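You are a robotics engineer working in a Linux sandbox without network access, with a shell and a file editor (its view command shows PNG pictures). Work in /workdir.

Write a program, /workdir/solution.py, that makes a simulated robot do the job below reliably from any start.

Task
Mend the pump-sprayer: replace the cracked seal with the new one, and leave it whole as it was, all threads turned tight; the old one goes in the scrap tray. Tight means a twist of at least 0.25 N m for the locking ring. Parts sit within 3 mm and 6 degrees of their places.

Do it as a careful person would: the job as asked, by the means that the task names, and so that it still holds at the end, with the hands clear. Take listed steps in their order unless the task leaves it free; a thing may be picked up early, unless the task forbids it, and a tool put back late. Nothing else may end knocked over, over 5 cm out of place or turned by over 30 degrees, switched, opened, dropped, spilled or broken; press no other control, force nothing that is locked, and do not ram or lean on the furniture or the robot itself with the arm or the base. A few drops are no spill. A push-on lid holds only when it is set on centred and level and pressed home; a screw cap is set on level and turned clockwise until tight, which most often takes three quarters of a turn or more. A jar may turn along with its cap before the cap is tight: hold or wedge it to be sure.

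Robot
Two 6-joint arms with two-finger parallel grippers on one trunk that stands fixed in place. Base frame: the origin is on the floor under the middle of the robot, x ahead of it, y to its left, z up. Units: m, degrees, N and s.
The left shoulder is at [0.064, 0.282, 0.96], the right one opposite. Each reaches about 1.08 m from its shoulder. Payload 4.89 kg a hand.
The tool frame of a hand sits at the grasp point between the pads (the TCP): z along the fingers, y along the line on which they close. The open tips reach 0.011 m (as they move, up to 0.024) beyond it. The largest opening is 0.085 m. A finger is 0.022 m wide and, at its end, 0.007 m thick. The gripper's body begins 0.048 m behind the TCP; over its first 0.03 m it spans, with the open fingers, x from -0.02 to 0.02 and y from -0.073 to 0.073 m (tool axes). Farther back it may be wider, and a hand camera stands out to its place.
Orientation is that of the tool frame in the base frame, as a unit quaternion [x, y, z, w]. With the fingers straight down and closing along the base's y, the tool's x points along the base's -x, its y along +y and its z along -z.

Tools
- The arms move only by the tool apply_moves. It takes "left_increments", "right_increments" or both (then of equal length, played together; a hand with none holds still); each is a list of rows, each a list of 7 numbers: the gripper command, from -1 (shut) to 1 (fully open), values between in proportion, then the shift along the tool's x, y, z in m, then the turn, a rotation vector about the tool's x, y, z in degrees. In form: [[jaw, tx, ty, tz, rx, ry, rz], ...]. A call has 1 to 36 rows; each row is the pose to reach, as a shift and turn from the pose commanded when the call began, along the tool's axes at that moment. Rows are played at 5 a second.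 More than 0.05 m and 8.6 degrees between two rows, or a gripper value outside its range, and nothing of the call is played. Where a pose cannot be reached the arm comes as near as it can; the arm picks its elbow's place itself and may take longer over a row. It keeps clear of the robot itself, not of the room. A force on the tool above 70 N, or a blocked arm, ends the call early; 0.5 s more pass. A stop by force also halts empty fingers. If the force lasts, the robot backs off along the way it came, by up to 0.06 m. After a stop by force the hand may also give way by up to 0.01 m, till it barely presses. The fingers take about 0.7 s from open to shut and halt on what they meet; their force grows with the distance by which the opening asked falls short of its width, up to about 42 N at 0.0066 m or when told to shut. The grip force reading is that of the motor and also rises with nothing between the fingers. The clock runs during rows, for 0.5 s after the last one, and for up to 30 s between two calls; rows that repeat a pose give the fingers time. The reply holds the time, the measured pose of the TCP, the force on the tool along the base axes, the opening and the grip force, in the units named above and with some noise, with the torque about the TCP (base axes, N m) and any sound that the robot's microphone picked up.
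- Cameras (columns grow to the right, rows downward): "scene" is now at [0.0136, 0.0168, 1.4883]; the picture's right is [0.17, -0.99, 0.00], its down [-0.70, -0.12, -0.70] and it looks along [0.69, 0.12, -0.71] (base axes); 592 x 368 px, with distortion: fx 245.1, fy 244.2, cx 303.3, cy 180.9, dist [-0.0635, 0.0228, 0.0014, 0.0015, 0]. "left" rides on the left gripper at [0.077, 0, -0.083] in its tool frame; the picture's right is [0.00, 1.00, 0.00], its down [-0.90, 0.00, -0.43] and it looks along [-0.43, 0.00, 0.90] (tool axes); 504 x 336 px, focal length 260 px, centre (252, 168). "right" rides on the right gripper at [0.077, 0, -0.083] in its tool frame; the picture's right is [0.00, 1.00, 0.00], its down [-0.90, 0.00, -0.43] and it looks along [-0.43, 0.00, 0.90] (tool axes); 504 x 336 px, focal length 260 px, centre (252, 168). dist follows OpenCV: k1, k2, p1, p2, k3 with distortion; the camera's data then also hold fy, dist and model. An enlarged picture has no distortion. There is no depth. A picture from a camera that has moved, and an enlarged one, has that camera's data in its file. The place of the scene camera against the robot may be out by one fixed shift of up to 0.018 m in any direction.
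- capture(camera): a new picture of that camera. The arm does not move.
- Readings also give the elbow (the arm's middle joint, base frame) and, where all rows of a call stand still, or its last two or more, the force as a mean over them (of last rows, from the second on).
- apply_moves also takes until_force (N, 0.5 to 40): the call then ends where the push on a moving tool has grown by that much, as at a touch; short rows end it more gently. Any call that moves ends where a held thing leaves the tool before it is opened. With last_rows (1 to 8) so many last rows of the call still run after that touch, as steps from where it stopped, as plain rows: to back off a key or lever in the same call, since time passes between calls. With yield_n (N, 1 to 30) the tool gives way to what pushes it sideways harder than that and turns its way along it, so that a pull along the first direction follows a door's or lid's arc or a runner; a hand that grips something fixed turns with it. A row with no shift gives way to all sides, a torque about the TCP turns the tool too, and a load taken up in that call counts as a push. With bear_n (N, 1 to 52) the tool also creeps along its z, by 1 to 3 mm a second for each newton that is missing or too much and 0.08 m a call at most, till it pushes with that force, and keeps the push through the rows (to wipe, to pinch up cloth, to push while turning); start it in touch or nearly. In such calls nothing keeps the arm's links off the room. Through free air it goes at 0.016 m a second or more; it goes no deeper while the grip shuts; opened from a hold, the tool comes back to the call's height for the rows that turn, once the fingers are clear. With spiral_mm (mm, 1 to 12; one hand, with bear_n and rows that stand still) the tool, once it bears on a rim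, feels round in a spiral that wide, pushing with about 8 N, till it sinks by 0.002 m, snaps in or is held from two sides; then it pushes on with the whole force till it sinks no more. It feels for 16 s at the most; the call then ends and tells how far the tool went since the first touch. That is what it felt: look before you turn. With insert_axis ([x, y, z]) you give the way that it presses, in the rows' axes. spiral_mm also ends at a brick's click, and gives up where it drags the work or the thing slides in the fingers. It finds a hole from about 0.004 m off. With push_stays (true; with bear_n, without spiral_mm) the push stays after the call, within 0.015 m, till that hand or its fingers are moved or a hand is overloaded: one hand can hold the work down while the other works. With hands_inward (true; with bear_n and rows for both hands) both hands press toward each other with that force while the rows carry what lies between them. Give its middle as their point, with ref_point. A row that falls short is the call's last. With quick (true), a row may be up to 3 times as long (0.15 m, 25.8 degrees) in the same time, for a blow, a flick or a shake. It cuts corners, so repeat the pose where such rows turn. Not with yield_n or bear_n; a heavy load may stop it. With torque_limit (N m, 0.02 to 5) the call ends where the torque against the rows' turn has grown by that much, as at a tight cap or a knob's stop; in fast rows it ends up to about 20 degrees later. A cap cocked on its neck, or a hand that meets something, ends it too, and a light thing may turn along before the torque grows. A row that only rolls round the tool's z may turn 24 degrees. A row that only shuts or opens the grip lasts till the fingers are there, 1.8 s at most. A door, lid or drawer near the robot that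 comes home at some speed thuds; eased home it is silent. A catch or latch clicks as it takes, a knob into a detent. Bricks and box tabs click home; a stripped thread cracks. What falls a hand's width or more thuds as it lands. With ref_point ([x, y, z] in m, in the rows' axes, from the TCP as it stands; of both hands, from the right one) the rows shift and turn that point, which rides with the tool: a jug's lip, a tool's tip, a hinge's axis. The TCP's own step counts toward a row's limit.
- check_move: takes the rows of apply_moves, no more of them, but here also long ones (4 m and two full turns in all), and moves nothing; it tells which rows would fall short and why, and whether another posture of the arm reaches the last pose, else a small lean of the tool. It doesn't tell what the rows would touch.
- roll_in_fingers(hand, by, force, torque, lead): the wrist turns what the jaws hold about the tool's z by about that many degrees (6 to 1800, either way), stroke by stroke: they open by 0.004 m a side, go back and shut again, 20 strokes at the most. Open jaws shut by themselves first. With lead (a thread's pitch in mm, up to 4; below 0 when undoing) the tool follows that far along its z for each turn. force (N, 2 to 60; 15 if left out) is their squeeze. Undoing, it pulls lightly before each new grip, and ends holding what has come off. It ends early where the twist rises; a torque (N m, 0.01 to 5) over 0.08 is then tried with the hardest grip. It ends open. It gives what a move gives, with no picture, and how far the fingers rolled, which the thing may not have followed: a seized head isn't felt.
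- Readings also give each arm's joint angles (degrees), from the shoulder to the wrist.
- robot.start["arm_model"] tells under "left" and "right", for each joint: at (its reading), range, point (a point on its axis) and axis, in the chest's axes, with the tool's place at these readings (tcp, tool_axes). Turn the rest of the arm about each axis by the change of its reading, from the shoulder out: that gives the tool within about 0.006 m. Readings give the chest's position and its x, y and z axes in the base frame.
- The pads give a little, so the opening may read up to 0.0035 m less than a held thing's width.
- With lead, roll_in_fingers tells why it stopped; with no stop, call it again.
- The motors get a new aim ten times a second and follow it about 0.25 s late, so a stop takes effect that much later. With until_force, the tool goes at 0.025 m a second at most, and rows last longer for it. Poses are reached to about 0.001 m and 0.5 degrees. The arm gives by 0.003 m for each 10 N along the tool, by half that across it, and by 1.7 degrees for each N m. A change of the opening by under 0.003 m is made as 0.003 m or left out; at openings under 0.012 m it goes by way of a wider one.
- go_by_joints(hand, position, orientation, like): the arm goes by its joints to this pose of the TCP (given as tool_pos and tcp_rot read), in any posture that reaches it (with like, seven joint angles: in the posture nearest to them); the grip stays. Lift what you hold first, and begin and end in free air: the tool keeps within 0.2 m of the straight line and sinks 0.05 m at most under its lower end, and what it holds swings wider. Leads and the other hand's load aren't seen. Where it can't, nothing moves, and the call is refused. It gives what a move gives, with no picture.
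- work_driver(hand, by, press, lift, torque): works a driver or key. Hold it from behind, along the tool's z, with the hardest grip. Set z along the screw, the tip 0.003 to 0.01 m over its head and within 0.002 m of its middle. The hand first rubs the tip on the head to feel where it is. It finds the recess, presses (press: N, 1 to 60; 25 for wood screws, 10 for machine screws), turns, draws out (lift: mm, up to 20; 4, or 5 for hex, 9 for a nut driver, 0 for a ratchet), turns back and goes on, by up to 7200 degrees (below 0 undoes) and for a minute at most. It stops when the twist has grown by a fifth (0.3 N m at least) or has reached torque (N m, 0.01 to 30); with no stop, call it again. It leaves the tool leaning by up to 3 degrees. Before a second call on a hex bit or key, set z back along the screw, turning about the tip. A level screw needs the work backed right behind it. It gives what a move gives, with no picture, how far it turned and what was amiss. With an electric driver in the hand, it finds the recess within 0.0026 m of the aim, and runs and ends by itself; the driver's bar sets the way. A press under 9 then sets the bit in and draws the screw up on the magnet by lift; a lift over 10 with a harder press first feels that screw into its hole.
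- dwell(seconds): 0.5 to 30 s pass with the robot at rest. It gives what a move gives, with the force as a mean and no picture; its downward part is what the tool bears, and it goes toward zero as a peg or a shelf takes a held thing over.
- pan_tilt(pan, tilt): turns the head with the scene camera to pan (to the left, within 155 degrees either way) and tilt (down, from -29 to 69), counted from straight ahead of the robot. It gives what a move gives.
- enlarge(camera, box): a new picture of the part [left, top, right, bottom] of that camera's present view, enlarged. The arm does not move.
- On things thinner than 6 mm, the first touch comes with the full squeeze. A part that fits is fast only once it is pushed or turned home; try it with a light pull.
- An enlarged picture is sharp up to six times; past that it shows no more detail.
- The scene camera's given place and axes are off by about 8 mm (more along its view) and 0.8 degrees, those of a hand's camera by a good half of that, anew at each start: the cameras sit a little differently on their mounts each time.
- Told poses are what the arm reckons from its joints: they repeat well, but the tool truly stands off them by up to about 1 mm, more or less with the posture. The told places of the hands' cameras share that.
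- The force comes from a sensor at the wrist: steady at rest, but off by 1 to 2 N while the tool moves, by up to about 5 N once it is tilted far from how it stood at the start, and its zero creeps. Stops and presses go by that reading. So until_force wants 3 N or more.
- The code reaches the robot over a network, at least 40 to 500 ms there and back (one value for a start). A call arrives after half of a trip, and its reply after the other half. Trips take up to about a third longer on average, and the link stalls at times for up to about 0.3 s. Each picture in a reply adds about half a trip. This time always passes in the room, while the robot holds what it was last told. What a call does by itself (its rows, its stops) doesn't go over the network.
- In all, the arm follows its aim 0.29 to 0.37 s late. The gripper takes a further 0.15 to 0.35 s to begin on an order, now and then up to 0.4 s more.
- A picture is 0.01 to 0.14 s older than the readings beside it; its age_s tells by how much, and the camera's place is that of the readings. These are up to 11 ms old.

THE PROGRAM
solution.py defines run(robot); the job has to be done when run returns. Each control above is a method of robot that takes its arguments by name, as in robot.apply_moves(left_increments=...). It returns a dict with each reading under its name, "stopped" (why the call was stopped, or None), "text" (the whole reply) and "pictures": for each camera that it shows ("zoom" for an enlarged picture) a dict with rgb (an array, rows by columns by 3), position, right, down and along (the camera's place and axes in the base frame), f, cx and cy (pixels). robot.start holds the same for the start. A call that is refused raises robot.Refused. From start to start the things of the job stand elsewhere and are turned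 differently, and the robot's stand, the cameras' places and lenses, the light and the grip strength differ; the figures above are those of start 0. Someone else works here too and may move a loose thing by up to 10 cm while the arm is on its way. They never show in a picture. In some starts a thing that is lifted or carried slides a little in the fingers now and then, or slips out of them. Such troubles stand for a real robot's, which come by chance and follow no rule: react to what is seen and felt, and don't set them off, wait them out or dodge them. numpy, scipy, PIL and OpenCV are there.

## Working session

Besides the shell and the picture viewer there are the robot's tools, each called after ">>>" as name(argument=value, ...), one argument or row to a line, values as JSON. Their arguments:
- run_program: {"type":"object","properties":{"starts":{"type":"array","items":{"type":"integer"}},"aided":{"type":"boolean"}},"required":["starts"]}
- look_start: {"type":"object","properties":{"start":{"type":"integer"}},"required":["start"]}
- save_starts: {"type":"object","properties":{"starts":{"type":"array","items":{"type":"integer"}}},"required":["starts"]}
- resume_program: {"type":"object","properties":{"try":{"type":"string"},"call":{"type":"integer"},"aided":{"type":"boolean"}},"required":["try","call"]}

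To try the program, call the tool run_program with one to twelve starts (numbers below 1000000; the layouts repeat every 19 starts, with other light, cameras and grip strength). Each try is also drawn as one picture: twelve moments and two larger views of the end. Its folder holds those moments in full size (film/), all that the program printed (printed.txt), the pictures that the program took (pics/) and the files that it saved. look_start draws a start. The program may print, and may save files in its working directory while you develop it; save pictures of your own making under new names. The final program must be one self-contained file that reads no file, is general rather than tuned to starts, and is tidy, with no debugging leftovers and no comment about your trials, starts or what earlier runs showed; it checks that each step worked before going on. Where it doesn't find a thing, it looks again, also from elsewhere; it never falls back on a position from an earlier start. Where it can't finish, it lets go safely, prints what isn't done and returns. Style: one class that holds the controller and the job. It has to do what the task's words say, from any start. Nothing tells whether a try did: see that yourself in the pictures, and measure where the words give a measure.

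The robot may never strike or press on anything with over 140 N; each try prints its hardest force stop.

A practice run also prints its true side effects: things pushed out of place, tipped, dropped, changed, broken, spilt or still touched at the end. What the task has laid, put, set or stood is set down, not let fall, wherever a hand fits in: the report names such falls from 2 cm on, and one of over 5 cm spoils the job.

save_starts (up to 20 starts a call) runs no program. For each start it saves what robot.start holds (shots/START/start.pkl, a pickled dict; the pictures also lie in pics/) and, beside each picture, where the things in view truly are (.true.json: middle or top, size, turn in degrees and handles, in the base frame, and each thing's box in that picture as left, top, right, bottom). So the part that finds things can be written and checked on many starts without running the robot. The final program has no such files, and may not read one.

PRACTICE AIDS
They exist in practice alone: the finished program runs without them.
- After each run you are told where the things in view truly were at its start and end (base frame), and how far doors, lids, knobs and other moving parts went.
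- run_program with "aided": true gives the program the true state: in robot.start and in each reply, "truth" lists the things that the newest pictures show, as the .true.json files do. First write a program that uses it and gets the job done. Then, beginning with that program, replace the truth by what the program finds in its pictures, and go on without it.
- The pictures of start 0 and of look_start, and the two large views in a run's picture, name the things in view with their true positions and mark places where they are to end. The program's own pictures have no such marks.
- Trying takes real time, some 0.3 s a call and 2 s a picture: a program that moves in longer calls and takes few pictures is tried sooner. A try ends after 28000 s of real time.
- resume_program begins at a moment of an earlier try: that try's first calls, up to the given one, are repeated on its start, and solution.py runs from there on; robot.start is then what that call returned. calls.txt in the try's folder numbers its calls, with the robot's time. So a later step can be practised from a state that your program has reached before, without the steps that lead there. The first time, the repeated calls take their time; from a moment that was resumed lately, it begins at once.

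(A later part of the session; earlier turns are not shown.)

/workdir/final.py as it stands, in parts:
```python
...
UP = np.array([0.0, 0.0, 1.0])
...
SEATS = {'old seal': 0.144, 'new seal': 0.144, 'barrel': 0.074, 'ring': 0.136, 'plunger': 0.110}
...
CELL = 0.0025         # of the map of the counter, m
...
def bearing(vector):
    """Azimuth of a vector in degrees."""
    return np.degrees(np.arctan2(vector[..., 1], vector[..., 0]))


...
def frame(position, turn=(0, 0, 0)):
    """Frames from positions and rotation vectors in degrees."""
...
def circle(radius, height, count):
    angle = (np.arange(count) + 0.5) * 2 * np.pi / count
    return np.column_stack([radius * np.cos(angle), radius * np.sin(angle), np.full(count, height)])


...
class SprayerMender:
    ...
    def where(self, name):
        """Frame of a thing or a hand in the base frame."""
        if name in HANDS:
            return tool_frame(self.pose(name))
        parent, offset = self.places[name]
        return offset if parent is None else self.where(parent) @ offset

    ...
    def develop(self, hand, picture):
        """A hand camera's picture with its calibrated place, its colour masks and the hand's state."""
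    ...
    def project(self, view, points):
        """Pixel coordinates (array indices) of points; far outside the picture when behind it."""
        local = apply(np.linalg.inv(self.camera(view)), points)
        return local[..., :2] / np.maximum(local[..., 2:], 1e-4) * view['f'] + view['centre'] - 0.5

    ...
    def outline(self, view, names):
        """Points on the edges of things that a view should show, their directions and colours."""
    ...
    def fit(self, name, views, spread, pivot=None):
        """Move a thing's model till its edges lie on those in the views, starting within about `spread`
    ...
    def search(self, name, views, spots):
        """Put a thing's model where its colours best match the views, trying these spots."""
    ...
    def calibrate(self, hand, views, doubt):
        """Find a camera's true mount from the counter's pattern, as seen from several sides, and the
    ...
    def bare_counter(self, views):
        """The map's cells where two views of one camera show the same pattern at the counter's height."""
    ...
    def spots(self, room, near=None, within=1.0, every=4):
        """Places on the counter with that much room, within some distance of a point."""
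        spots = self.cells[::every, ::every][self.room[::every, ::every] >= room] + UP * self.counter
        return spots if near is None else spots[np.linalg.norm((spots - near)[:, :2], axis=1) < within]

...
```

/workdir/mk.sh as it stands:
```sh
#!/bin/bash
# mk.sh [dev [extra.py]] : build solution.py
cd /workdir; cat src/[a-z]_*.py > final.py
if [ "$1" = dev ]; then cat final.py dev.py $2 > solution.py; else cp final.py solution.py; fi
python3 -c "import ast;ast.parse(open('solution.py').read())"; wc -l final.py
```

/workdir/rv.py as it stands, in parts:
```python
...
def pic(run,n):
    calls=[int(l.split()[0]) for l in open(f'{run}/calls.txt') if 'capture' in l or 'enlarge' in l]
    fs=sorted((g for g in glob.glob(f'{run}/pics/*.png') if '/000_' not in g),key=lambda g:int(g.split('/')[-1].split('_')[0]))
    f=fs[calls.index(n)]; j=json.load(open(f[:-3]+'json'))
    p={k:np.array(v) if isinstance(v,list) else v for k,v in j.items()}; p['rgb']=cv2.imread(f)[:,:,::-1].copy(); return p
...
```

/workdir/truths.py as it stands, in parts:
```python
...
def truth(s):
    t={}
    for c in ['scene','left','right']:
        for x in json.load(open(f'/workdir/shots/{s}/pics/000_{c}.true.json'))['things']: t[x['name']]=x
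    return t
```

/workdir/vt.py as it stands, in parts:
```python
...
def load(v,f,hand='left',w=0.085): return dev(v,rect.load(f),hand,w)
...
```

```bash
cd /workdir; cat src/f_job.py
```

```text
    # ------------------------------------------------------------------ looking

    def spot_knob(self):
        """Rough place of the plunger's knob: a yellow patch over a green one in the scene camera."""
        for pan, tilt in ((None, None), (0, 50), (-35, 45), (35, 45), (0, 25)):
            if pan is not None:
                self.robot.pan_tilt(pan=pan, tilt=tilt)
            masks = self.colour_masks('scene', self.robot.capture(camera='scene')['pictures']['scene'])[1]
            patches = cv2.connectedComponentsWithStats(masks['yellow'].astype(np.uint8))[2][1:]
            sizes = [min(area, masks['green'][y + h:y + h + w, max(x - w // 2, 0):x + w + w // 2].sum())
                     for x, y, w, h, area in patches]
            if max(sizes, default=0) < 25:
                continue
            x, y, w, h, _ = patches[np.argmax(sizes)]
            size = np.array(masks['yellow'].shape[::-1])
            corner = np.clip((x + w / 2, y + h / 2) - size / 12, 0, size * 5 / 6)
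            zoom = self.robot.enlarge(camera='scene', box=[int(v) for v in (*corner, *corner + size / 6)])
            zoom = zoom['pictures']['zoom']
            labels = ndimage.label(self.colour_masks('scene', zoom)[1]['yellow'])[0]
            rows, columns = np.nonzero(labels == np.argmax(np.bincount(labels.ravel(), minlength=2)[1:]) + 1)
            if len(rows) < 200:
                continue
            rays = (zoom['along'] + np.outer(columns - zoom['cx'], zoom['right']) / zoom['f']
                    + np.outer(rows - zoom['cy'], zoom['down']) / zoom['f'])
            rays /= np.linalg.norm(rays, axis=1, keepdims=True)
            distance = GRIPS['plunger'][4] / np.ptp(rays @ heading(bearing(rays.mean(0)) + 90))
            if 0.3 < distance < 1.3:
                return zoom['position'] + rays.mean(0) * distance
        raise RuntimeError('the sprayer is nowhere to be seen')

    def tour(self, hand, target):
        """Take pictures of a place on the counter from one high viewpoint after another."""
        if not self.held(hand):
            self.openings[hand] = 0.085
        toward = (target - ARM_BASES[hand]) * (1, 1, 0)
        distance, azimuth = min(np.linalg.norm(toward), 0.62), bearing(toward)
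        for back, height, turn, tilt in ((0, 0.36, 0, 0), (0, 0.36, -75, 0), (0.08, 0.36, -30, -22),
                                         (0.2, 0.32, 0, 20), (0, 0.36, 75, 0), (0.08, 0.36, 110, -15)):
            place = ARM_BASES[hand] + heading(azimuth) * max(distance - back, 0.36)
            pose = np.r_[place[:2], self.counter + height, azimuth + 180 + turn, tilt, 0]
            if self.reachable(hand, pose) and self.route(hand, pose):
                self.travel(hand, pose)
                yield self.capture(hand)

    def survey(self):
        """Calibrate the hand cameras, map the counter and find the things on it."""
        for hand in HANDS:
            self.park(hand)
        knob = self.spot_knob()
        self.counter = knob[2] - 0.2
        views = {}
        for hand in reversed(HANDS):
            views[hand] = list(self.tour(hand, knob))
            if not self.calibrate(hand, views[hand], doubt=0.03):
                views[hand] += self.tour(hand, knob * (0.85, 0.85, 1))
                if not self.calibrate(hand, views[hand], doubt=0.03):
                    raise RuntimeError(f'the {hand} camera cannot make out the counter')
            if hand == 'right':
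                self.park(hand)
        everything = views['left'] + views['right']
        bare = self.bare_counter(everything)
        self.room = ndimage.distance_transform_edt(ndimage.binary_dilation(bare, iterations=30)) * CELL
        self.places['tank'] = (None, frame(knob))
        self.places.update({part: ('tank', frame(UP * SEATS[part])) for part in SEATS if part != 'new seal'})
        for name, within in (('tank', 0.1), ('block', 0.55), ('tray', 0.55), ('new seal', 0.55)):
            self.places.setdefault(name, (None, frame(knob - UP)))
            if not self.detect(name, everything, self.spots(CELL, knob, within)):
                self.find(name, knob, within)
        self.chart(bare)
        self.touch_counter()
        for hand in HANDS:
            self.calibrate(hand, views[hand], doubt=0)
        for name in ('tank', 'block', 'tray', 'new seal'):
            self.measure(name, everything)

    def touch_counter(self):
        """Feel for the counter's exact height with the left fingertips."""
        tips = frame(UP * (self.fingertip(0) + 0.01), (180, 0, 0))
        pose = self.free_place('left', tips, 0.0, self.where('block')[:3, 3])[1]
        self.openings['left'] = 0.0
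        self.travel('left', pose)
        if not self.move('left', pose - np.r_[UP * 0.018, 0, 0, 0], step=0.002, until_force=5):
            raise RuntimeError('the counter is not where the cameras put it')
        height = self.pose('left')[2] - self.fingertip(0)
        self.move('left', pose)
        if abs(height - self.counter) < 0.005:
            self.counter = height

    def root(self, name):
        """The thing at the bottom of the stack that a thing belongs to."""
        parent = self.places[name][0]
        return name if parent is None or parent in HANDS else self.root(parent)

    def top_points(self, name):
        """Points of the upper end of a thing and of what rides on it."""
        points = self.skin(self.group(name))[0]
        return points[points[:, 2] > points[:, 2].max() - 0.06]

    def look(self, hand, name):
        """Measure a thing closely from where the hand is; tell whether it is where it was thought to be."""
        root = self.root(name)
        view = self.enlarge(hand, np.vstack([self.top_points(name), self.skin([name])[0][::9]])
                            if root != 'tank' else self.top_points(root))
        if root == name and name not in ('tank', *BOXES):
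            return self.measure(name, [view], (0.003, 0.003, 0.002, 3, 3, 0))
        found = self.measure(root, [view], CLOSE_UP[root])
        if root == name:
            return found
        return self.measure(name, [view], (0.002, 0.002, 0.003, 2, 2, 0))

    def find(self, name, near=None, within=0.16):
        """Look for a thing that isn't where it was thought to be, from more and more sides."""
        near = self.where(name)[:3, 3] if near is None else near
        for hand in HANDS:
            if hand == 'right' and self.steadying:
                self.let_go()
            views = []
            for view in self.tour(hand, near):
                views.append(view)
                if len(views) < 2:
                    continue
                root = self.root(name)
                if root != name and self.detect(root, views, self.spots(CELL, self.where(root)[:3, 3], 0.16)):
                    if self.measure(name, views, (0.004, 0.004, 0.004, 4, 4, 0)):
                        return
                if self.detect(name, views, self.spots(CELL, near, within + 0.05 * (len(views) - 2))):
                    return
            self.park(hand)
        raise RuntimeError(f'the {name} is nowhere to be seen')

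    # ------------------------------------------------------------------ taking and setting down

    @staticmethod
    def spun(where, offset):
        """Frames at an offset from a frame, once for every 15 degrees of turn about that frame's axis."""
        return where @ frame(np.zeros((24, 3)), np.outer(np.arange(24) * 15, UP)) @ offset

    def free_place(self, hand, offset, opening, near):
        """The nearest spot on the counter with room around it, and a pose that puts the tool at an offset from it."""
        others = cKDTree(self.skin([name for name in self.places if name not in self.held(hand)])[0][:, :2])
        spots = self.spots(0.055, every=6)
        gaps = others.query(spots[:, :2])[0]
        cost = np.linalg.norm((spots - near)[:, :2], axis=1) + 6 * np.maximum(0.085 - gaps, 0)
        for index in np.argsort(cost):
            if gaps[index] > 0.05 and self.reachable(hand, np.r_[spots[index, :2], self.counter + 0.2, 180, 0, 0]):
                pose = self.choose(hand, self.spun(frame(spots[index]), offset), opening, UP * 0.15)
                if pose is not None:
                    return frame(spots[index]), pose
        raise RuntimeError('there is no free place on the counter')

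    def headroom(self, name, point):
        """How far a thing, with what rides on it, stands up over a point."""
        points = self.skin([other for other in self.group(name)])[0] - point
        return points[np.hypot(*points[:, :2].T) < 0.03, 2].max(initial=0)

    def grasps(self, name, tilts):
        """Tool frames for gripping a part, and how far each leans."""
        height, depth = GRIPS[name][:2]
        offsets = [tool_frame((0, 0, height, 0, tilt, 0)) @ frame(-UP * depth) for tilt in tilts]
        return np.vstack([self.spun(levelled(self.where(name)), offset) for offset in offsets]), np.repeat(np.abs(tilts), 24)

    def grasp_pose(self, hand, name, rate=None):
        """The best pose for gripping a part and the rise to hover over it, or None. `rate` adds a cost
        for each of an array of tool frames."""
        tools, lean = self.grasps(name, (0, 10, -10, 18, -18))
        rise = max(0.045, self.headroom(name, tools[0, :3, 3]) + 0.033)
        pose = self.choose(hand, tools, GRIPS[name][2], UP * rise, [name] if name != 'tank' else ['ring'],
                           lean / 6 + (rate(tools) if rate else 0))
        return pose if pose is None else (pose, np.r_[UP * rise, 0, 0, 0])

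    def grasp(self, hand, name, rate=None):
        """Hover over a part, measure it, come down round it and grip it."""
        opening, squeeze, width = GRIPS[name][2:]
        for _ in range(5):
            self.openings[hand] = opening
            plan = self.grasp_pose(hand, name, rate)
            if plan is None:
                raise RuntimeError(f'the {hand} hand cannot get at the {name}')
            self.travel(hand, plan[0] + plan[1])
            if not self.look(hand, name):
                self.find(name)
                continue
            pose, rise = self.grasp_pose(hand, name, rate) or (np.zeros(6), 0)
            if np.abs(pose - plan[0])[:3].max() > 0.015 or np.abs(pose - plan[0])[3:].max() > 8:
                continue
            self.move(hand, pose + rise)
            centre = self.where(name)[:3, 3]
            if (not self.move(hand, pose, step=0.005, until_force=7) and self.look(hand, name)
                    and np.linalg.norm(self.where(name)[:3, 3] - centre) < 0.005):
                if abs(self.grip(hand, squeeze) - width) < 0.004:
                    self.attach(name, hand)
                    return
                self.grip(hand, opening)
            self.move(hand, self.pose(hand) + rise)
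        raise RuntimeError(f'the {name} could not be gripped')

    def release(self, hand, name, site):
        """Open the fingers and rise clear of a part that now rests on a site."""
        self.attach(name, site)
        self.grip(hand, GRIPS[name][2])
        pose = self.pose(hand)
        self.move(hand, pose + np.r_[UP * max(0.045, self.headroom(name, pose[:3]) + 0.033), 0, 0, 0], step=0.02)

    def take(self, name):
        """Lift a part clear of what it stands in; returns the hand that holds it."""
        site = self.places[name][0]
        if site == 'tank':
            self.steady()
        hand = 'left'
        if self.grasp_pose(hand, name) is None and site != 'tank':
            self.let_go()
            self.park(hand)
            hand = 'right'
        if (name, site) == ('ring', 'tank'):
            self.unscrew()
        else:
            self.grasp(hand, name)
        rise = max(0.03, (self.headroom(site, self.where(name)[:3, 3]) if site else 0) + 0.012)
        if self.move(hand, self.pose(hand) + np.r_[UP * rise, 0, 0, 0], step=0.005, until_force=15):
            self.release(hand, name, site)
            raise RuntimeError(f'the {name} sticks')
        self.check_load(hand, name)
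        return hand

    def drop(self, hand, site=None):
        """Note that a hand no longer holds its load."""
        for name in [name for name, (parent, _) in self.places.items() if parent == hand]:
            self.attach(name, site)

    def seat(self, name, site):
        """Frame of a part that sits in its place on a site."""
        foot = levelled(self.where(site)).copy()
        foot[2, 3] = self.counter
        offset = {'tank': UP * SEATS[name], 'tray': UP * 0.004}.get(site)
        return foot @ frame((HOLES[name][0], 0, 0.005) if site == 'block' else offset)

    def placing(self, hand, name, site):
        """Where a held part is to rest, the hand's pose for that, and the rise to hover over it."""
        opening, in_hand = GRIPS[name][2], np.linalg.inv(self.places[name][1])
        if site is None:
            return *self.free_place(hand, in_hand, opening, self.where('tank')[:3, 3]), np.r_[UP * 0.03, 0, 0, 0]
        seat = self.seat(name, site)
        rise = UP * max(0.03, self.headroom(site, seat[:3, 3]) + 0.012)
        pose = self.choose(hand, self.spun(seat, in_hand), opening, rise, ['tank'] if name == 'new seal' else [])
        if pose is None:
            raise RuntimeError(f'the {hand} hand has no room to set the {name} down')
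        return seat, pose, np.r_[rise, 0, 0, 0]

    def check_load(self, hand, name):
        """Make sure that a part is still in the hand, and measure how it lies there."""
        if not self.gripping(hand):
            self.drop(hand)
            raise RuntimeError(f'the {name} is no longer in the hand')
        self.measure_held(name, self.enlarge(hand, self.skin([name])[0]))

    def lower(self, hand, name, pose, height):
        """Lower a part till it touches. Where it catches above its height, feel round for the way in."""
        for radius, azimuth in [(0, 0), *itertools.product((0.0012, 0.0024), range(0, 360, 60))]:
            aside = pose[:2] + radius * heading(azimuth)[:2]
            self.move(hand, np.r_[aside, self.pose(hand)[2], pose[3:]])
            self.move(hand, np.r_[aside, pose[2] - 0.006, pose[3:]], step=0.004, until_force=6)
            if self.where(name)[2, 3] < height:
                return True
            self.move(hand, self.pose(hand) + np.r_[UP * 0.004, 0, 0, 0])
        return False

    def set_down(self, hand, name, site):
        """Carry a part over its place, measure both, and lower it till it rests there."""
        slack = 0.003 + THREAD if (name, site) == ('ring', 'tank') else 0.0035
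        for _ in range(5):
            seat, planned, rise = self.placing(hand, name, site)
            peek = planned + rise - np.r_[heading(planned[3]) * 0.025, 0, 0, 0]
            self.travel(hand, peek if site and self.route(hand, peek) else planned + rise)
            if site:
                mouth = apply(seat, circle(0.03, rise[2] - 0.018, 8))
                view = self.enlarge(hand, mouth if site == 'tank' else np.vstack([mouth, self.skin([site])[0]]))
< truncated lines 277-278 >
...   self.find(site)
                    continue
            self.check_load(hand, name)
            seat, pose, rise = self.placing(hand, name, site)
            if np.abs(pose - planned)[:3].max() > 0.012 or np.abs(pose - planned)[3:].max() > 8:
                continue
            self.move(hand, pose + rise)
            if self.lower(hand, name, pose, seat[2, 3] + slack):
                self.release(hand, name, site)
                return
            self.move(hand, pose + rise, step=0.01)
        raise RuntimeError(f'the {name} does not go into its place')

    def misfit(self, name, site):
        """How far a part is from its place on a site: sideways and upward in m, and its lean in degrees."""
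        offset = np.linalg.inv(self.seat(name, site)) @ self.where(name)
        return np.hypot(*offset[:2, 3]), offset[2, 3], np.degrees(np.arccos(min(offset[2, 2], 1)))

    def sits(self, hand, name, site):
        """Look at a part that has been set down and tell whether it sits as it should."""
        if not self.look(hand, name):
            return False
        if site is None:
            return True
        aside, above, lean = self.misfit(name, site)
        if site == 'tank':
            return aside < 0.003 and abs(above) < 0.003 and lean < 5
        return aside < 0.03 and above < 0.012

    def transfer(self, name, site):
        """Bring a part to its place on a site, or with no site to a free spot, and check it there."""
        for _ in range(6):
            try:
                hand = self.places[name][0]
                hand = hand if hand in HANDS else self.take(name)
                if name == 'old seal':
                    self.let_go()
                self.set_down(hand, name, site)
                if (name, site) == ('new seal', 'tank'):
                    self.press_seal(hand)
                if (name, site) == ('ring', 'tank'):
                    self.screw_on()
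                if self.sits(hand, name, site):
                    if hand == 'right':
                        self.park(hand)
                    return
                trouble = f'the {name} does not sit right'
            except RuntimeError as error:
                trouble = str(error)
            print(f'Trying again: {trouble}.')
        raise RuntimeError(trouble)

    def press_seal(self, hand):
        """Push the new seal home with the fingertips on its rim."""
        self.look(hand, 'new seal')
        self.grip(hand, 0.03)
        pose = np.r_[self.seat('new seal', 'tank')[:3, 3] + UP * (0.014 + self.fingertip(0.03)), self.pose(hand)[3], 0, 0]
        self.move(hand, pose + np.r_[UP * 0.012, 0, 0, 0])
        self.move(hand, pose - np.r_[UP * 0.012, 0, 0, 0], step=0.002, until_force=15)
        self.move(hand, pose + np.r_[UP * 0.04, 0, 0, 0], step=0.02)
        self.grip(hand, GRIPS['new seal'][2])

    # ------------------------------------------------------------------ the tank and its ring

    def handle_poses(self):
        """The right hand's pose on the tank's handle, and the one from which it goes there."""
        tool = self.where('tank') @ tool_frame(HANDLE_GRIP)
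        return self.as_pose('right', np.array([tool, tool @ frame(-UP * 0.07)]))

    def steady(self):
        """Hold the tank by its handle with the right hand."""
        for _ in range(4):
            if self.steadying:
                return
            self.openings['right'] = 0.06
            before = self.handle_poses()[1]
            self.travel('right', before)
            if not self.measure('tank', [self.capture('right')], (0.0015, 0.0015, 0.001, 0, 0, 1), least=0.33):
                self.find('tank')
                continue
            grip, ready = self.handle_poses()
            if np.linalg.norm((ready - before)[:3]) > 0.02:
                continue
            self.move('right', ready)
            if not self.move('right', grip, step=0.005, until_force=7):
                self.steadying = 0.012 < self.grip('right', 0.0) < 0.024
            if not self.steadying:
                self.grip('right', 0.06)
                self.move('right', ready, step=0.02)
        if not self.steadying:
            raise RuntimeError("the tank's handle could not be gripped")

    def let_go(self):
        """Take the right hand off the tank's handle and out of the way."""
        if self.steadying:
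            self.steadying = False
            self.grip('right', 0.06)
            self.move('right', self.as_pose('right', self.where('right') @ frame(-UP * 0.07)), step=0.02)
            self.park('right')

    def screw(self, degrees, step, **limits):
        """Roll the left hand along the ring's thread, anticlockwise from above for positive degrees.
        Returns whether the twist stopped it."""
        calls = int(abs(degrees) / step / 33) + 1
        angles = np.linspace(0, -degrees / calls, int(abs(degrees) / calls / step) + 2)[1:]
        angles = np.r_[angles, angles[-1], angles[-1]]
        for _ in range(calls):
            stopped = self.send('left', frame(np.outer(angles / 360 * PITCH, UP), np.outer(angles, UP)), **limits)
            if stopped and 'asked' not in stopped:
                raise RuntimeError(f'the left hand was stopped: {stopped}')
            if stopped:
                return True
        return False

    def grasp_ring(self, twist):
        """Grip the ring on the tank upright, with the wrist wound up to about this angle."""
        def rate(tools):
            poses = self.as_pose('left', tools)
            wound = poses[:, 3] - self.wrist('left', tools)[1]
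            upright = -tools[:, :3, 2] @ self.where('ring')[:3, 2] > 0.997
            return np.where(upright, np.abs(wound - twist), np.inf)
        self.grasp('left', 'ring', rate)

    def unscrew(self):
        """Turn the ring to the end of its thread; it is left in the left hand."""
        remaining = (THREAD - self.misfit('ring', 'tank')[1]) / PITCH * 360 + 70
        strokes = int(np.ceil(max(remaining, 1) / 275))
        for stroke in range(strokes):
            if stroke:
                self.release('left', 'ring', 'tank')
            self.grasp_ring(-135)
            if self.screw(max(remaining, 1) / strokes, 6, torque_limit=2):
                self.release('left', 'ring', 'tank')
                raise RuntimeError('the ring does not turn')

    def screw_on(self):
        """Turn the ring down its thread, stroke by stroke, till the twist shows that it is tight."""
        self.steady()
        for _ in range(6):
            self.grasp_ring(135)
            end, zero, twist = self.pose('left')[3] - 260, self.read('left', 'ft_torque')[2], 0
            while twist < TIGHT and self.pose('left')[3] > end + 3:
                if self.screw(end - self.pose('left')[3], 3, torque_limit=0.15):
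                    for step in range(20):
                        self.screw(-1.5, 2)
                        twist = self.read('left', 'ft_torque')[2] - zero
                        if twist >= TIGHT or (step > 6 and twist < 0.1):
                            break
            self.release('left', 'ring', 'tank')
            if twist >= TIGHT:
                self.let_go()
                return
        raise RuntimeError('the ring does not tighten')

    def suits(self, where):
        """Whether both hands can do their work on the tank when it stands at this frame."""
        before, self.places['tank'] = self.places['tank'], (None, where)
        holds = self.handle_poses()
        top = self.as_pose('left', where @ tool_frame((0, 0, 0.16, 0, 0, 0)))
        sweep = np.array([np.r_[top[:3], azimuth, 0, 0] for azimuth in
                          self.wrist('left', tool_frame(top))[1] + np.linspace(-150, 150, 13)])
        fine = (self.reachable('right', holds, 0.02).all()
                and self.reachable('left', sweep + np.r_[UP * 0.135, 0, 0, 0], 0.012).all())
        if fine:
            centres, radii = self.balls('right', holds, 0.06)
            aside = cKDTree(self.skin(['block'])[0][:, :2]).query(centres[..., :2])[0] - radii
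            others = cKDTree(np.vstack([self.skin(['tray', 'new seal'])[0], self.fixtures]))
            swept, sizes = self.balls('left', sweep, 0.076)
            fine = (aside.min() > 0.09 and (others.query(centres)[0] - radii).min() > 0.015
                    and (others.query(swept)[0] - sizes).min() > 0.015)
        self.places['tank'] = before
        return fine

    def stands(self, near, yaw, within, gap):
        """Frames where the tank would stand on the counter, `gap` clear of the other things, sorted by
        how little they differ from a place and a yaw."""
        spots = np.vstack([near, self.spots(0.07, near, within, every=6)])
        trials = np.array([(*spot, turn) for spot in spots for turn in range(-165, 181, 15)])
        cost = np.linalg.norm(trials[:, :3] - near, axis=1) + np.abs(trials[:, 3]) / 1200
        frames = frame(trials[:, :3], np.outer(trials[:, 3] + yaw, UP))
        others = cKDTree(self.skin([name for name in self.places if name not in self.group('tank')])[0][:, :2])
        gaps = others.query(apply(frames, np.array([(0, 0, 0), (0.105, 0, 0), (-0.105, 0, 0)]))[..., :2])[0]
        clear = (gaps - (0.055, 0.012, 0.012)).min(1) > gap
        return frames[clear][np.argsort(cost[clear])]

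    def carry_cost(self, hand, goal):
        """A function that rates grips on the tank by how well they serve to carry it to a frame."""
        def rate(tools):
            start = self.as_pose(hand, tools)
            end = self.as_pose(hand, goal @ np.linalg.inv(self.where('tank')) @ tools)
            ends = np.stack([end, end + np.r_[UP * 0.07, 0, 0, 0]])
            gaps = self.gauge(hand, GRIPS['tank'][2], self.group('tank'), load=False)(end)
            fine = self.reachable(hand, ends, 0.004).all(0) & (gaps.min(1) > 0.01) & (np.abs(end - start)[:, 3] < 181)
            return np.where(fine, 0, np.inf)
        return rate

    def carrier(self, goal):
        """The hand that can carry the tank straight to a frame, if there is one."""
        start = self.where('tank')
        body = apply(np.linalg.inv(start), self.skin(['tank'])[0][::7])
        shares = np.linspace(0, 1, 20)[:, None]
        way = frame(start[:3, 3] + shares * (goal - start)[:3, 3] + UP * CARRY,
                    (bearing(start[:3, 0]) + shares * wrap(bearing(goal[:3, 0]) - bearing(start[:3, 0]))) * UP)
        others = np.vstack([self.skin([name for name in BOXES])[0], self.fixtures])
        if cKDTree(others).query(apply(way, body), distance_upper_bound=0.01)[0].min() < 0.01:
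            return None
        return next((hand for hand in reversed(HANDS)
                     if self.grasp_pose(hand, 'tank', self.carry_cost(hand, goal))), None)

    def shift_tank(self, goals):
        """Carry the tank by its ring, just over the counter, to the first of these frames that a hand
        can bring it to."""
        hand, goal = next(((hand, goal) for goal in goals if (hand := self.carrier(goal))), (None, None))
        if hand is None:
            raise RuntimeError('there is no place to carry the sprayer to')
        self.park(HANDS[1 - HANDS.index(hand)])
        self.grasp(hand, 'tank', self.carry_cost(hand, goal))
        end, lift = self.as_pose(hand, goal @ np.linalg.inv(self.places['tank'][1])), np.r_[UP * CARRY, 0, 0, 0]
        try:
            self.move(hand, self.pose(hand) + lift, step=0.005)
            self.move(hand, end + lift, step=0.015)
        finally:
            self.move(hand, self.pose(hand) - lift * 1.3, step=0.003, until_force=6)
            self.release(hand, 'tank', None)
        if not self.measure('tank', [self.capture(hand)]):
            self.find('tank')

    def bring_tank(self, content, goals):
        """Move the tank, to the frames that `goals` yields, till `content` is with where it stands."""
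        for _ in range(4):
            if content():
                return
            try:
                self.shift_tank(goals())
            except RuntimeError as trouble:
                print(f'Trying again: {trouble}.')
                self.find('tank')
        if not content():
            raise RuntimeError('the sprayer could not be moved')

    def make_room(self):
        """Have the tank stand where both hands can work on it and the other things are free."""
        def stands(within, gap):
            where = self.where('tank')
            return self.stands(np.r_[where[:2, 3], self.counter], bearing(where[:3, 0]), within, gap)

        def content():
            return any(abs(wrap(bearing(where[:3, 0]) - bearing(self.where('tank')[:3, 0]))) < 1
                       and self.suits(where) for where in stands(0, 0.04)[:1])

        def roomy(where):
            return all(self.suits(where @ frame(shift, UP * turn)) for shift, turn in
                       (((0, 0, 0), 0), ((0.006, 0.006, 0), 4), ((-0.006, -0.006, 0), -4)))
        self.bring_tank(content, lambda: filter(roomy, stands(0.35, 0.055)))

    def put_back(self, home):
        """Stand the tank where it was found, or as near to that as there is room."""
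        def content():
            offset = np.linalg.inv(home) @ self.where('tank')
            return np.hypot(*offset[:2, 3]) < 0.025 and abs(bearing(offset[:3, 0])) < 17
        self.bring_tank(content, lambda: self.stands(home[:3, 3], bearing(home[:3, 0]), 0.1, 0.004))

    # ------------------------------------------------------------------ the job

    def mend(self):
        """Do the job; if that fails, let go safely and say what is left."""
        steps = [('plunger', 'block'), ('ring', None), ('barrel', 'block'), ('old seal', 'tray'),
                 ('new seal', 'tank'), ('barrel', 'tank'), ('ring', 'tank'), ('plunger', 'tank')]
        try:
            self.survey()
            found = self.where('tank')
            home = frame((*found[:2, 3], self.counter), UP * bearing(found[:3, 0]))
            self.make_room()
            while steps:
                self.transfer(*steps[0])
                steps.pop(0)
            self.put_back(home)
            print('The sprayer has its new seal and is whole again; the old seal is in the tray.')
        except (RuntimeError, self.robot.Refused) as trouble:
            undone = [f'{name} to the {site or "counter"}' for name, site in steps] or ['sprayer back to its place']
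            print(f'Stopped: {trouble}. Not done: {", ".join(undone)}.')
        self.withdraw()

    def withdraw(self):
        """Set down whatever is held and take both hands away."""
        for hand in HANDS:
            try:
                for name in self.held(hand)[:1]:
                    self.set_down(hand, name, None)
                if hand == 'right':
                    self.let_go()
                self.park(hand)
            except (RuntimeError, self.robot.Refused) as trouble:
                print(f'The {hand} hand could not be taken away: {trouble}.')


def run(robot):
    SprayerMender(robot).mend()
```

```bash
cd /workdir; sed -n 272,282p src/f_job.py; cat dev.py mkres.py rv.py lg.sh ed.py mock.py
```

```text
            peek = planned + rise - np.r_[heading(planned[3]) * 0.025, 0, 0, 0]
            self.travel(hand, peek if site and self.route(hand, peek) else planned + rise)
            if site:
                mouth = apply(seat, circle(0.03, rise[2] - 0.018, 8))
                view = self.enlarge(hand, mouth if site == 'tank' else np.vstack([mouth, self.skin([site])[0]]))
                if not self.measure(site, [view], CLOSE_UP[site]):
                    self.find(site)
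                    continue
            self.check_load(hand, name)
            seat, pose, rise = self.placing(hand, name, site)
            if np.abs(pose - planned)[:3].max() > 0.012 or np.abs(pose - planned)[3:].max() > 8:

# ---------------------------------------------------------------- development wrapper
import time, traceback, pickle, functools
np.set_printoptions(precision=1, suppress=True, linewidth=220)
TN={'tank':'pump sprayer tank','block':'parts block','tray':'scrap tray','new seal':'new seal','old seal':'cracked seal','barrel':'pump barrel','ring':'locking ring','plunger':'pump plunger'}
LEN={'new seal':.014,'old seal':.014,'barrel':.104,'ring':.03,'plunger':.098,'block':.05,'tray':.025,'tank':.15}
class Tap:
    def __init__(s,r): s.r=r; s.start=r.start; s.Refused=r.Refused; s.n=0; s.truth={}; s.clock=0
    def __getattr__(s,k):
        def call(**kw):
            s.n+=1; rep=getattr(s.r,k)(**kw); s.clock=rep.get('clock',s.clock)
            for x in rep.get('truth') or []: s.truth[x['name']]=dict(x,n=s.n)
            ex=[l for l in rep['text'].split('\n') if l and not l.startswith(('left_','right_','chest','head pan','clock','left joints','right joints'))] if k=='apply_moves' else []
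            ex=[l for l in ex if 'as was asked' not in l and 'amount asked' not in l]
            if ex: LOG('   !!',k,ex)
            return rep
        return call
_log=open('log.txt','w'); _depth=[0]; _tap=[None]
def LOG(*a): print('%4d %6.1f'%(_tap[0].n,_tap[0].clock),' '*_depth[0],*a,file=_log,flush=True)
class Dev(SprayerMender):
    k=0; _e=0
    def fit(s,*a,**k):
        e=super().fit(*a,**k); s._e=max(e,s._e); return e
    def coloured_share(s,*a):
        s._c=super().coloured_share(*a); return s._c
    def measure(s,name,views,*a,**k):
        s._c=-1; s._e=0; T0=s.where(name); return s.report(name,views,T0,super().measure(name,views,*a,**k))
    def measure_held(s,name,view):
        s._c=-1; s._e=0; T0=s.where(name); return s.report(name,[view],T0,super().measure_held(name,view))
    def report(s,name,views,T0,ok):
        T=s.where(name); c=T[:3,3]+T[:3,2]*LEN[name]/2
        if name=='tank': c=c+T[:3,0]*.0035
        t=s.robot.truth.get(TN[name]); err=''
        if t and t['n']>=s.robot.n-1: err='err %s truetilt %s'%((c-t['centre'])*1000,t['tilt'])+(' yawerr %.1f'%wrap(bearing(T[:3,0])-t['yaw']) if name=='tank' else '')
        par=s.places[name][0]
        LOG('measure %s on %s: %s e%.2f c%.2f at %s lean %.1f moved %s'%(name,par,'ok' if ok else 'FAIL',s._e,s._c,T[:3,3]*1000,np.degrees(np.arccos(min(1,T[2,2]))),(T-T0)[:3,3]*1000),err,('rel %s'%(s.places[name][1][:3,3]*1000) if par else ''),('w %.1f N %.1f'%(s.read(par,'gripper_width')*1000,s.read(par,'finger_force')) if par in HANDS else ''))
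        vw=views[-1]; im=vw['raw'][:,:,::-1].copy()
        for u in s.project(vw,s.outline(vw,s.group(name))[0]): cv2.circle(im,(int(round(u[0]*4)),int(round(u[1]*4))),3,(255,0,255) if ok else (0,0,255),-1,cv2.LINE_AA,2)
        cv2.imwrite('m%03d_%s%s.jpg'%(s.robot.n,name.replace(' ',''),'' if ok else '_FAIL'),im)
        return ok
    def move(s,hand,*c,**k):
        r=super().move(hand,*c,**k)
        if 'until_force' in k: LOG('guarded',hand,'stop' if r else 'free','short',(s.pose(hand)-c[-1])[:3]*1000,'z %.1f'%(s.pose(hand)[2]*1000),'F',s.read(hand,'contact_force'))
        return r
    def grip(s,hand,w):
        r=super().grip(hand,w); LOG('grip',hand,w,'->',r,'N',s.read(hand,'finger_force'),'F',s.read(hand,'contact_force')); return r
    def screw(s,d,st,**k):
        r=super().screw(d,st,**k); LOG('screw %.1f'%d,r,'az %.1f z %.1f'%(s.pose('left')[3],s.pose('left')[2]*1000),'T',s.read('left','ft_torque').tolist(),'F',s.read('left','contact_force')); return r
    def travel(s,hand,goal):
        LOG('travel',hand,goal*(1000,1000,1000,1,1,1)); return super().travel(hand,goal)
    def dump(s,tag):
        pickle.dump({'poses':{h:s.pose(h) for h in HANDS},**{k:v for k,v in s.__dict__.items() if k not in('robot','shapes','cells','readings')}},open('state_%03d_%s.pkl'%(s.robot.n,tag),'wb'))
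def _wrap(n):
    f=getattr(Dev,n)
    def g(s,*a,**k):
        LOG('>',n,*[x for x in a if isinstance(x,(str,type(None)))]); _depth[0]+=1; t=time.process_time()
        if n in('transfer','put_back','make_room'): s.room=s.room.astype('f2'); s.dump(n); s.room=s.room.astype('f8')
        try:
            r=f(s,*a,**k)
            if n in('spot_knob',): LOG('=',r*1000)
            if n in('calibrate','touch_counter'): LOG('=',r,'counter %.1f'%(s.counter*1000),{h:s.mounts[h][:3,3]*1000 for h in HANDS})
            return r
        except Exception as e: LOG('RAISE',n,repr(e)); raise
        finally: _depth[0]-=1
    setattr(Dev,n,g)
for _n in 'survey spot_knob calibrate touch_counter find detect grasp release take set_down transfer press_seal steady let_go unscrew screw_on shift_tank make_room put_back withdraw'.split(): _wrap(_n)
def snap(d,hand,tag):
    cv2.imwrite('x%03d_%s.jpg'%(d.robot.n+1,tag),d.robot.capture(camera=hand)['pictures'][hand]['rgb'][:,:,::-1])
def tru(d,name):
    t=d.robot.truth.get(TN[name]); return t and (np.array(t['centre'])*1000,t['tilt'],t['n'])
def V(*a): return np.array(a+(0,)*(6-len(a)),float)
def run(robot):
    _tap[0]=Tap(robot); robot.start.setdefault('pictures',{}); d=Dev(_tap[0])
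    if 'STATE' in globals():
        d.__dict__.update(pickle.loads(zlib.decompress(base64.b64decode(STATE)))); d.room=d.room.astype('f8'); _tap[0].n=CALL
        d.readings=d.robot.dwell(seconds=0.5)
    try: MAIN(d)
    except Exception: LOG(traceback.format_exc()); print(traceback.format_exc()[-600:])
    LOG('END cpu %.0f'%time.process_time())
def MAIN(d): d.mend()
"""mkres.py run call extra.py : build a solution.py that restores the state saved at that call and runs extra's MAIN."""
import sys,glob,pickle,zlib,base64,subprocess,json,numpy as np
run,n,extra=sys.argv[1:4]
st=pickle.load(open(sorted(glob.glob(f'runs/{run}/state_{int(n):03d}_*.pkl'))[-1],'rb')); st.pop('poses',None)
if 'lenses' not in st:
    st['lenses']={}
    for h in ('left','right'):
        j=json.load(open(f'runs/{run}/pics/000_{h}.json')); st['lenses'][h]={'f':j['f'],'centre':(j['cx'],j['cy']),'size':np.array([504,336])}
blob=base64.b64encode(zlib.compress(pickle.dumps(st))).decode()
open('tmp/res.py','w').write(f"\nimport zlib,base64\nSTATE={blob!r}\nCALL={int(n)}\n"+open(extra).read())
print(subprocess.run(['./mk.sh','dev','tmp/res.py'],capture_output=True,text=True))
"""Replay helper: rebuild a controller from a state pickle and views from a run's pictures."""
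import json, glob, pickle, numpy as np, cv2
from final import *
np.set_printoptions(precision=1, suppress=True, linewidth=220)
def pic(run,n):
    calls=[int(l.split()[0]) for l in open(f'{run}/calls.txt') if 'capture' in l or 'enlarge' in l]
    fs=sorted((g for g in glob.glob(f'{run}/pics/*.png') if '/000_' not in g),key=lambda g:int(g.split('/')[-1].split('_')[0]))
    f=fs[calls.index(n)]; j=json.load(open(f[:-3]+'json'))
    p={k:np.array(v) if isinstance(v,list) else v for k,v in j.items()}; p['rgb']=cv2.imread(f)[:,:,::-1].copy(); return p
class RV(SprayerMender):
    def __init__(s,run,n):
        f=[g for g in sorted(glob.glob(f'{run}/state_*.pkl'),key=lambda g:int(g.split('state_')[1].split('_')[0])) if int(g.split('state_')[1].split('_')[0])<=n][-1]
        s.shapes={k:s.turned_shape(k) for k in SECTIONS}; s.shapes.update({k:s.box_shape(k) for k in BOXES})
        x,y=np.meshgrid(np.arange(0.1,1.2,CELL),np.arange(-0.7,0.7,CELL),indexing='ij'); s.cells=np.dstack([x,y,0*x])
        s.__dict__.update(pickle.load(open(f,'rb'))); s.room=s.room.astype(float); s.run=run; s.W=dict(s.openings)
    def pose(s,h): return s.poses[h].copy()
    def read(s,h,n): return s.W[h]
    def view(s,h,n,w=None):
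        p=pic(s.run,n); told=frame(p['position']); u,_,v=np.linalg.svd(np.column_stack([p[k] for k in('right','down','along')])); told[:3,:3]=u@v
        s.poses[h]=s.as_pose(h,told@np.linalg.inv(s.brackets[h]))
        if w: s.W[h]=w
        return s.develop(h,p)
    def overlay(s,vw,names,z=1):
        im=cv2.resize(vw['raw'][:,:,::-1],None,fx=z,fy=z,interpolation=cv2.INTER_CUBIC)
        for u in (s.project(vw,s.outline(vw,names)[0])+.5)*z-.5: cv2.circle(im,(int(round(u[0]*4)),int(round(u[1]*4))),4,(255,0,255),-1,cv2.LINE_AA,2)
        return im
#!/bin/bash
# lg.sh run from_call to_call
awk -v a=${2:-0} -v b=${3:-9999} '$1+0>=a && $1+0<=b' runs/$1/log.txt | grep -vE "> (steady|release|let_go|detect)" | sed 's/ truetilt/ tt/; s/measure //; s/  */ /g' | cut -c1-${4:-200}
import sys
def rep(f,a,b,n=1):
    p='/workdir/src/'+f if not f.startswith('/') else f
    s=open(p).read(); assert s.count(a)==n,(f,a[:60],s.count(a)); open(p,'w').write(s.replace(a,b))
"""Kinematic mock: replays planning from a saved state, to find planning faults without the simulator."""
import sys, pickle, glob, time, traceback, numpy as np
from scipy.spatial.transform import Rotation
import final as F
from final import *
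np.set_printoptions(precision=1, suppress=True, linewidth=220)
class R:
    class Refused(Exception): pass
class Mock(SprayerMender):
    def __init__(s,st,verbose=False):
        s.robot=R(); s.shapes={n:s.turned_shape(n) for n in SECTIONS}; s.shapes.update({n:s.box_shape(n) for n in BOXES})
        x,y=np.meshgrid(np.arange(0.1,1.2,CELL),np.arange(-0.7,0.7,CELL),indexing='ij'); s.cells=np.dstack([x,y,0*x])
        s.__dict__.update(st); s.room=s.room.astype(float); s.v=verbose
        s.P=st.get('poses') or {'left':np.array([.5,.2,1.25,180,0,0.]),'right':np.array([.36,-.42,1.3,180,0,0.])}
        s.W=dict(s.openings); s.tz=0; s.turned=0; s.log=[]
    def say(s,*a):
        s.log.append(' '.join(map(str,a)))
        if s.v: print(*a)
    def pose(s,h): return s.P[h].copy()
    def read(s,h,n):
        if n=='gripper_width': return s.W[h]
        if n=='ft_torque': return np.array([0,0,s.tz])
        return np.zeros(3)
    def survey(s): pass
    def enlarge(s,*a): return None
    def capture(s,*a): return None
    def measure(s,*a,**k): return True
    def measure_held(s,*a): return True
    def gripping(s,h): return True
    def move(s,h,*c,step=.04,**lim):
        poses=np.vstack(s.legs([s.P[h],*c],.02,7))
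        if not s.reachable(h,poses,-.005).all(): s.say('UNREACHABLE',h,c[-1]*(1000,1000,1000,1,1,1))
        s.P[h]=np.array(c[-1],float)
        if lim.get('until_force')==6:
            s.P[h][2]+=0.006 if s.held(h)[0]!='tank' else CARRY*.3
            if s.held(h)==['ring'] and abs(s.where('ring')[2,3]-s.counter)>.1: s.P[h][2]+=.008
            return True
        return False
    def grip(s,h,w):
        s.openings[h]=w; s.W[h]=w
        if w in (0,0.038,0.040):
            s.W[h]=s.want
        return s.W[h]
    def grasp(s,h,n,*a,**k):
        s.want=GRIPS[n][4]; r=super().grasp(h,n,*a,**k); s.say('grasp',h,n,s.P[h]*(1000,1000,1000,1,1,1)); return r
    def release(s,h,n,site):
        s.say('release',h,n,site,s.P[h]*(1000,1000,1000,1,1,1)); return super().release(h,n,site)
    def steady(s):
        s.want=.018; return super().steady()
    def screw(s,d,st,**k):
        if d<0:
            room=(s.where('ring')[2,3]-s.seat('ring','tank')[2,3])/PITCH*360
            if -d>room:
                s.tz+=.2 if k else .1; d=-max(room,0); s.P['left']+=(0,0,d/360*PITCH,d,0,0); return True
        s.P['left']=s.P['left']+(0,0,d/360*PITCH,d,0,0); return False
if __name__=='__main__':
    for f in sys.argv[1:]:
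        t=time.time(); m=Mock(pickle.load(open(f,'rb')),len(sys.argv)==2); h=m.where('tank')
        try: m.mend()
        except Exception: traceback.print_exc()
        print(f,'%.0fs'%(time.time()-t),h[:2,3]*1000,bearing(h[:3,0]).round(),[l for l in m.log if 'tank' in l.split()[2:3] or 'UNRE' in l])
```

View /workdir/start0/pics/000_scene.png

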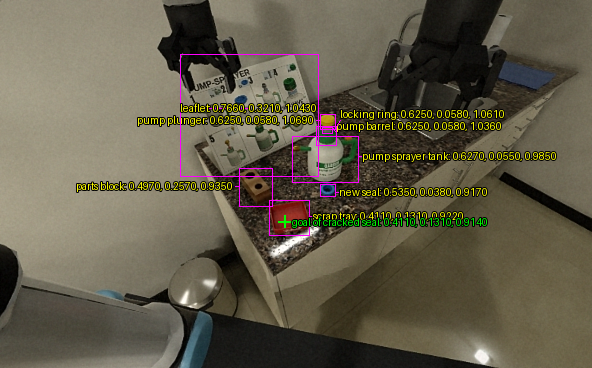

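```bash
cd /workdir; ./lg.sh 021_start1 0 45; ls runs/021_start1/*.pkl runs/014_start3/*.pkl runs/014_start7/*.pkl; ls shots | tr '\n' ' '; cat truths.py; head -40 runs/021_start1/calls.txt | cut -c1-60 | grep -E "capture|enlarge" | tr '\n' ';'
```

```text
 0 0.0 > survey
 0 0.0 travel left [ 360. 420. 1300. 180. 0. 0.]
 1 3.4 travel right [ 360. -420. 1300. 180. 0. 0.]
 2 6.5 > spot_knob
 4 6.5 = [ 700.4 -46.3 1077.4]
 4 6.5 travel right [ 595.5 -107.5 1237.4 210.3 0. 0. ]
 6 10.9 travel right [ 595.5 -107.5 1237.4 135.3 0. 0. ]
 8 14.4 travel right [ 526.4 -147.8 1237.4 180.3 -22. 0. ]
 10 17.2 travel right [ 422.7 -208.3 1197.4 210.3 20. 0. ]
 12 20.7 travel right [ 595.5 -107.5 1237.4 285.3 0. 0. ]
 14 25.1 travel right [ 526.4 -147.8 1237.4 320.3 -15. 0. ]
 16 27.6 > calibrate right
 16 27.6 = True counter 910.9 {'left': array([0., 0., 0.]), 'right': array([ 1. , -2.4, -4. ])}
 16 27.6 travel right [ 360. -420. 1300. 180. 0. 0.]
 17 35.6 travel left [ 561.2 55.1 1270.9 143.9 0. 0. ]
 19 39.5 travel left [ 561.2 55.1 1270.9 68.9 0. 0. ]
 21 42.8 travel left [ 496.6 102.2 1270.9 113.9 -22. 0. ]
 23 45.5 travel left [ 399.5 172.8 1230.9 143.9 20. 0. ]
 25 48.8 travel left [ 561.2 55.1 1270.9 218.9 0. 0. ]
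 27 53.2 travel left [ 496.6 102.2 1270.9 253.9 -15. 0. ]
 29 55.7 > calibrate left
 29 55.7 = True counter 909.5 {'left': array([-2.1, -1.4, 2.7]), 'right': array([ 1. , -2.4, -4. ])}
 29 55.7 tank on None: ok e0.66 c0.79 at [677. -57.1 911.3] lean 0.0 moved [-2.2 -1.8 1.8] err [-0.9 7.2 1.3] tt 0 yawerr 142.2 
 29 55.7 block on None: ok e0.87 c0.92 at [531.1 149.7 910.6] lean 0.0 moved [-0.3 -1.4 1.1] err [-0.9 -1.3 0.6] tt 0 
 29 55.7 tray on None: ok e0.96 c0.96 at [433. 40. 910.6] lean 0.0 moved [ 0.3 -0.9 1.1] err [-1. -1. 1.1] tt 0 
 29 55.7 new seal on None: ok e0.90 c0.98 at [ 556.2 -115.9 910.3] lean 0.0 moved [-0.2 0.5 0.9] err [-0.8 0.1 0.3] tt 0 
 29 55.7 > touch_counter
 29 55.7 travel left [610. 65. 943.5 240. 0. -0. ]
 30 84.8 !! apply_moves ['stops so far: 1, the hardest at 101 N', 'stopped in row 15 (left hand): the force on the tool passed its limit at 101 N (the readings are from after the stop); the commanded 
 30 84.8 RAISE touch_counter RuntimeError('the left hand was stopped: stopped in row 15 (left hand): the force on the tool passed its limit at 101 N (the readings are from after the stop); the command
 30 84.8 RAISE survey RuntimeError('the left hand was stopped: stopped in row 15 (left hand): the force on the tool passed its limit at 101 N (the readings are from after the stop); the commanded pose
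 30 84.8 > withdraw
 30 84.8 travel left [ 360. 420. 1300. 180. 0. 0.]
 31 90.2 !! apply_moves ['stops so far: 1, the hardest at 101 N']
 31 90.2 travel right [ 360. -420. 1300. 180. 0. 0.]
 32 91.5 !! apply_moves ['stops so far: 1, the hardest at 101 N']
 32 91.5 END cpu 29
runs/014_start3/survey.pkl
runs/014_start7/survey.pkl
0 1 10 1000 1001 1002 11 12 13 14 15 16 17 18 19 2 22 24 25 26 3 32 36 38 4 41 5 6 7 8 9 import json
def truth(s):
    t={}
    for c in ['scene','left','right']:
        for x in json.load(open(f'/workdir/shots/{s}/pics/000_{c}.true.json'))['things']: t[x['name']]=x
    return t
3 6.7 s capture;4 6.9 s enlarge;6 11.0 s capture;8 14.6 s capture;10 17.3 s capture;12 20.9 s capture;14 25.2 s capture;16 27.7 s capture;19 39.6 s capture;21 42.9 s capture;23 45.6 s capture;25 48.9 s capture;27 53.3 s capture;29 55.8 s capture;ls: cannot access 'runs/021_start1/*.pkl': No such file or directory
```

```bash
cd /workdir; cat > sv.py <<'EOF'
"""Offline survey from a run's pictures: SV(run,start) has .views, .knob, .bare"""
import pickle, re, numpy as np, cv2, glob, json
from final import *
from rv import pic
from truths import truth
np.set_printoptions(precision=1, suppress=True, linewidth=220)
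class R:
    class Refused(Exception): pass
class SV(SprayerMender):
    def __init__(s,run):
        r=R(); pics={}
        for c in ('scene','left','right'):
            j=json.load(open(f'{run}/pics/000_{c}.json')); p={k:np.array(v) if isinstance(v,list) else v for k,v in j.items()}
            p['rgb']=cv2.imread(f'{run}/pics/000_{c}.png')[:,:,::-1].copy(); pics[c]=p
        r.start={'pictures':pics,'left_gripper_width':.085,'right_gripper_width':.085}
        super().__init__(r); s.run=run
        s.poses={'left':np.array([.36,.42,1.3,180,0,0.]),'right':np.array([.36,-.42,1.3,180,0,0.])}
        s.views={'left':[],'right':[]}
        log=open(f'{run}/log.txt').read().split('\n')
        calls=[int(l.split()[0]) for l in open(f'{run}/calls.txt') if 'capture' in l]
        for l in log:
            if 'touch_counter' in l: break
            if l.split()[2:3]==['='] and '{' not in l: s.knob=np.array(re.findall(r'-?[\d.]+',l.split('=')[1]),float)/1000
            if 'travel' in l:
                n=int(l.split()[0]); h=l.split()[3]; pose=np.array(re.findall(r'-?[\d.]+',l.split('[')[1]),float)/(1000,1000,1000,1,1,1)
                if abs(pose[2]-1.3)<1e-6 and abs(pose[0]-.36)<1e-6: continue
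                k=min(c for c in calls if c>n); s.poses[h]=pose; s.views[h].append(s.develop(h,pic(run,k)))
        s.counter=s.knob[2]-.2
        for h in ('right','left'): s.calibrate(h,s.views[h],.03)
        s.all=s.views['left']+s.views['right']; s.bare=s.bare_counter(s.all)
        s.room=ndimage.distance_transform_edt(ndimage.binary_dilation(s.bare,iterations=30))*CELL
        s.places['tank']=(None,frame(s.knob))
        s.places.update({part:('tank',frame(UP*SEATS[part])) for part in SEATS if part!='new seal'})
    def pose(s,h): return s.poses[h].copy()
    def read(s,h,n): return 0.085
    def overlay(s,vw,names,z=1):
        im=cv2.resize(vw['raw'][:,:,::-1],None,fx=z,fy=z,interpolation=cv2.INTER_CUBIC)
        for u in (s.project(vw,s.outline(vw,names)[0])+.5)*z-.5: cv2.circle(im,(int(round(u[0]*4)),int(round(u[1]*4))),3,(255,0,255),-1,cv2.LINE_AA,2)
        return im
EOF
cat > tmp/t1.py <<'EOF'
import sys; sys.path.insert(0,'/workdir')
from sv import *
s=SV('runs/021_start1'); t=truth(1)['pump sprayer tank']; print(t['centre'],t['yaw'])
s.search('tank',s.all,s.spots(CELL,s.knob,.1)); w=s.where('tank'); print(w[:3,3]*1000,bearing(w[:3,0]))
s.fit('tank',s.all,(0.003,0.003,0.001,0,0,3)); w=s.where('tank'); print(w[:3,3]*1000,bearing(w[:3,0]))
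s.search('tank',s.all,w[None,:3,3]); w=s.where('tank'); print(w[:3,3]*1000,bearing(w[:3,0]))
ims=[s.overlay(v,['tank']) for v in s.all]
cv2.imwrite('tmp/o.jpg',np.vstack([np.hstack(ims[i:i+3]) for i in range(0,12,3)]))
EOF
./mk.sh dev; time python3 tmp/t1.py
```

```text
1356 final.py
[0.679, -0.061, 0.985] -70.0
[675.4 -60.1 909.5] -64.17623287588462
[677.  -57.1 911.4] -68.43562787424156
[679.1 -55.4 909.5] 71.22656483569592
real	0m12.155s
user	0m13.822s
sys	0m1.237s
```

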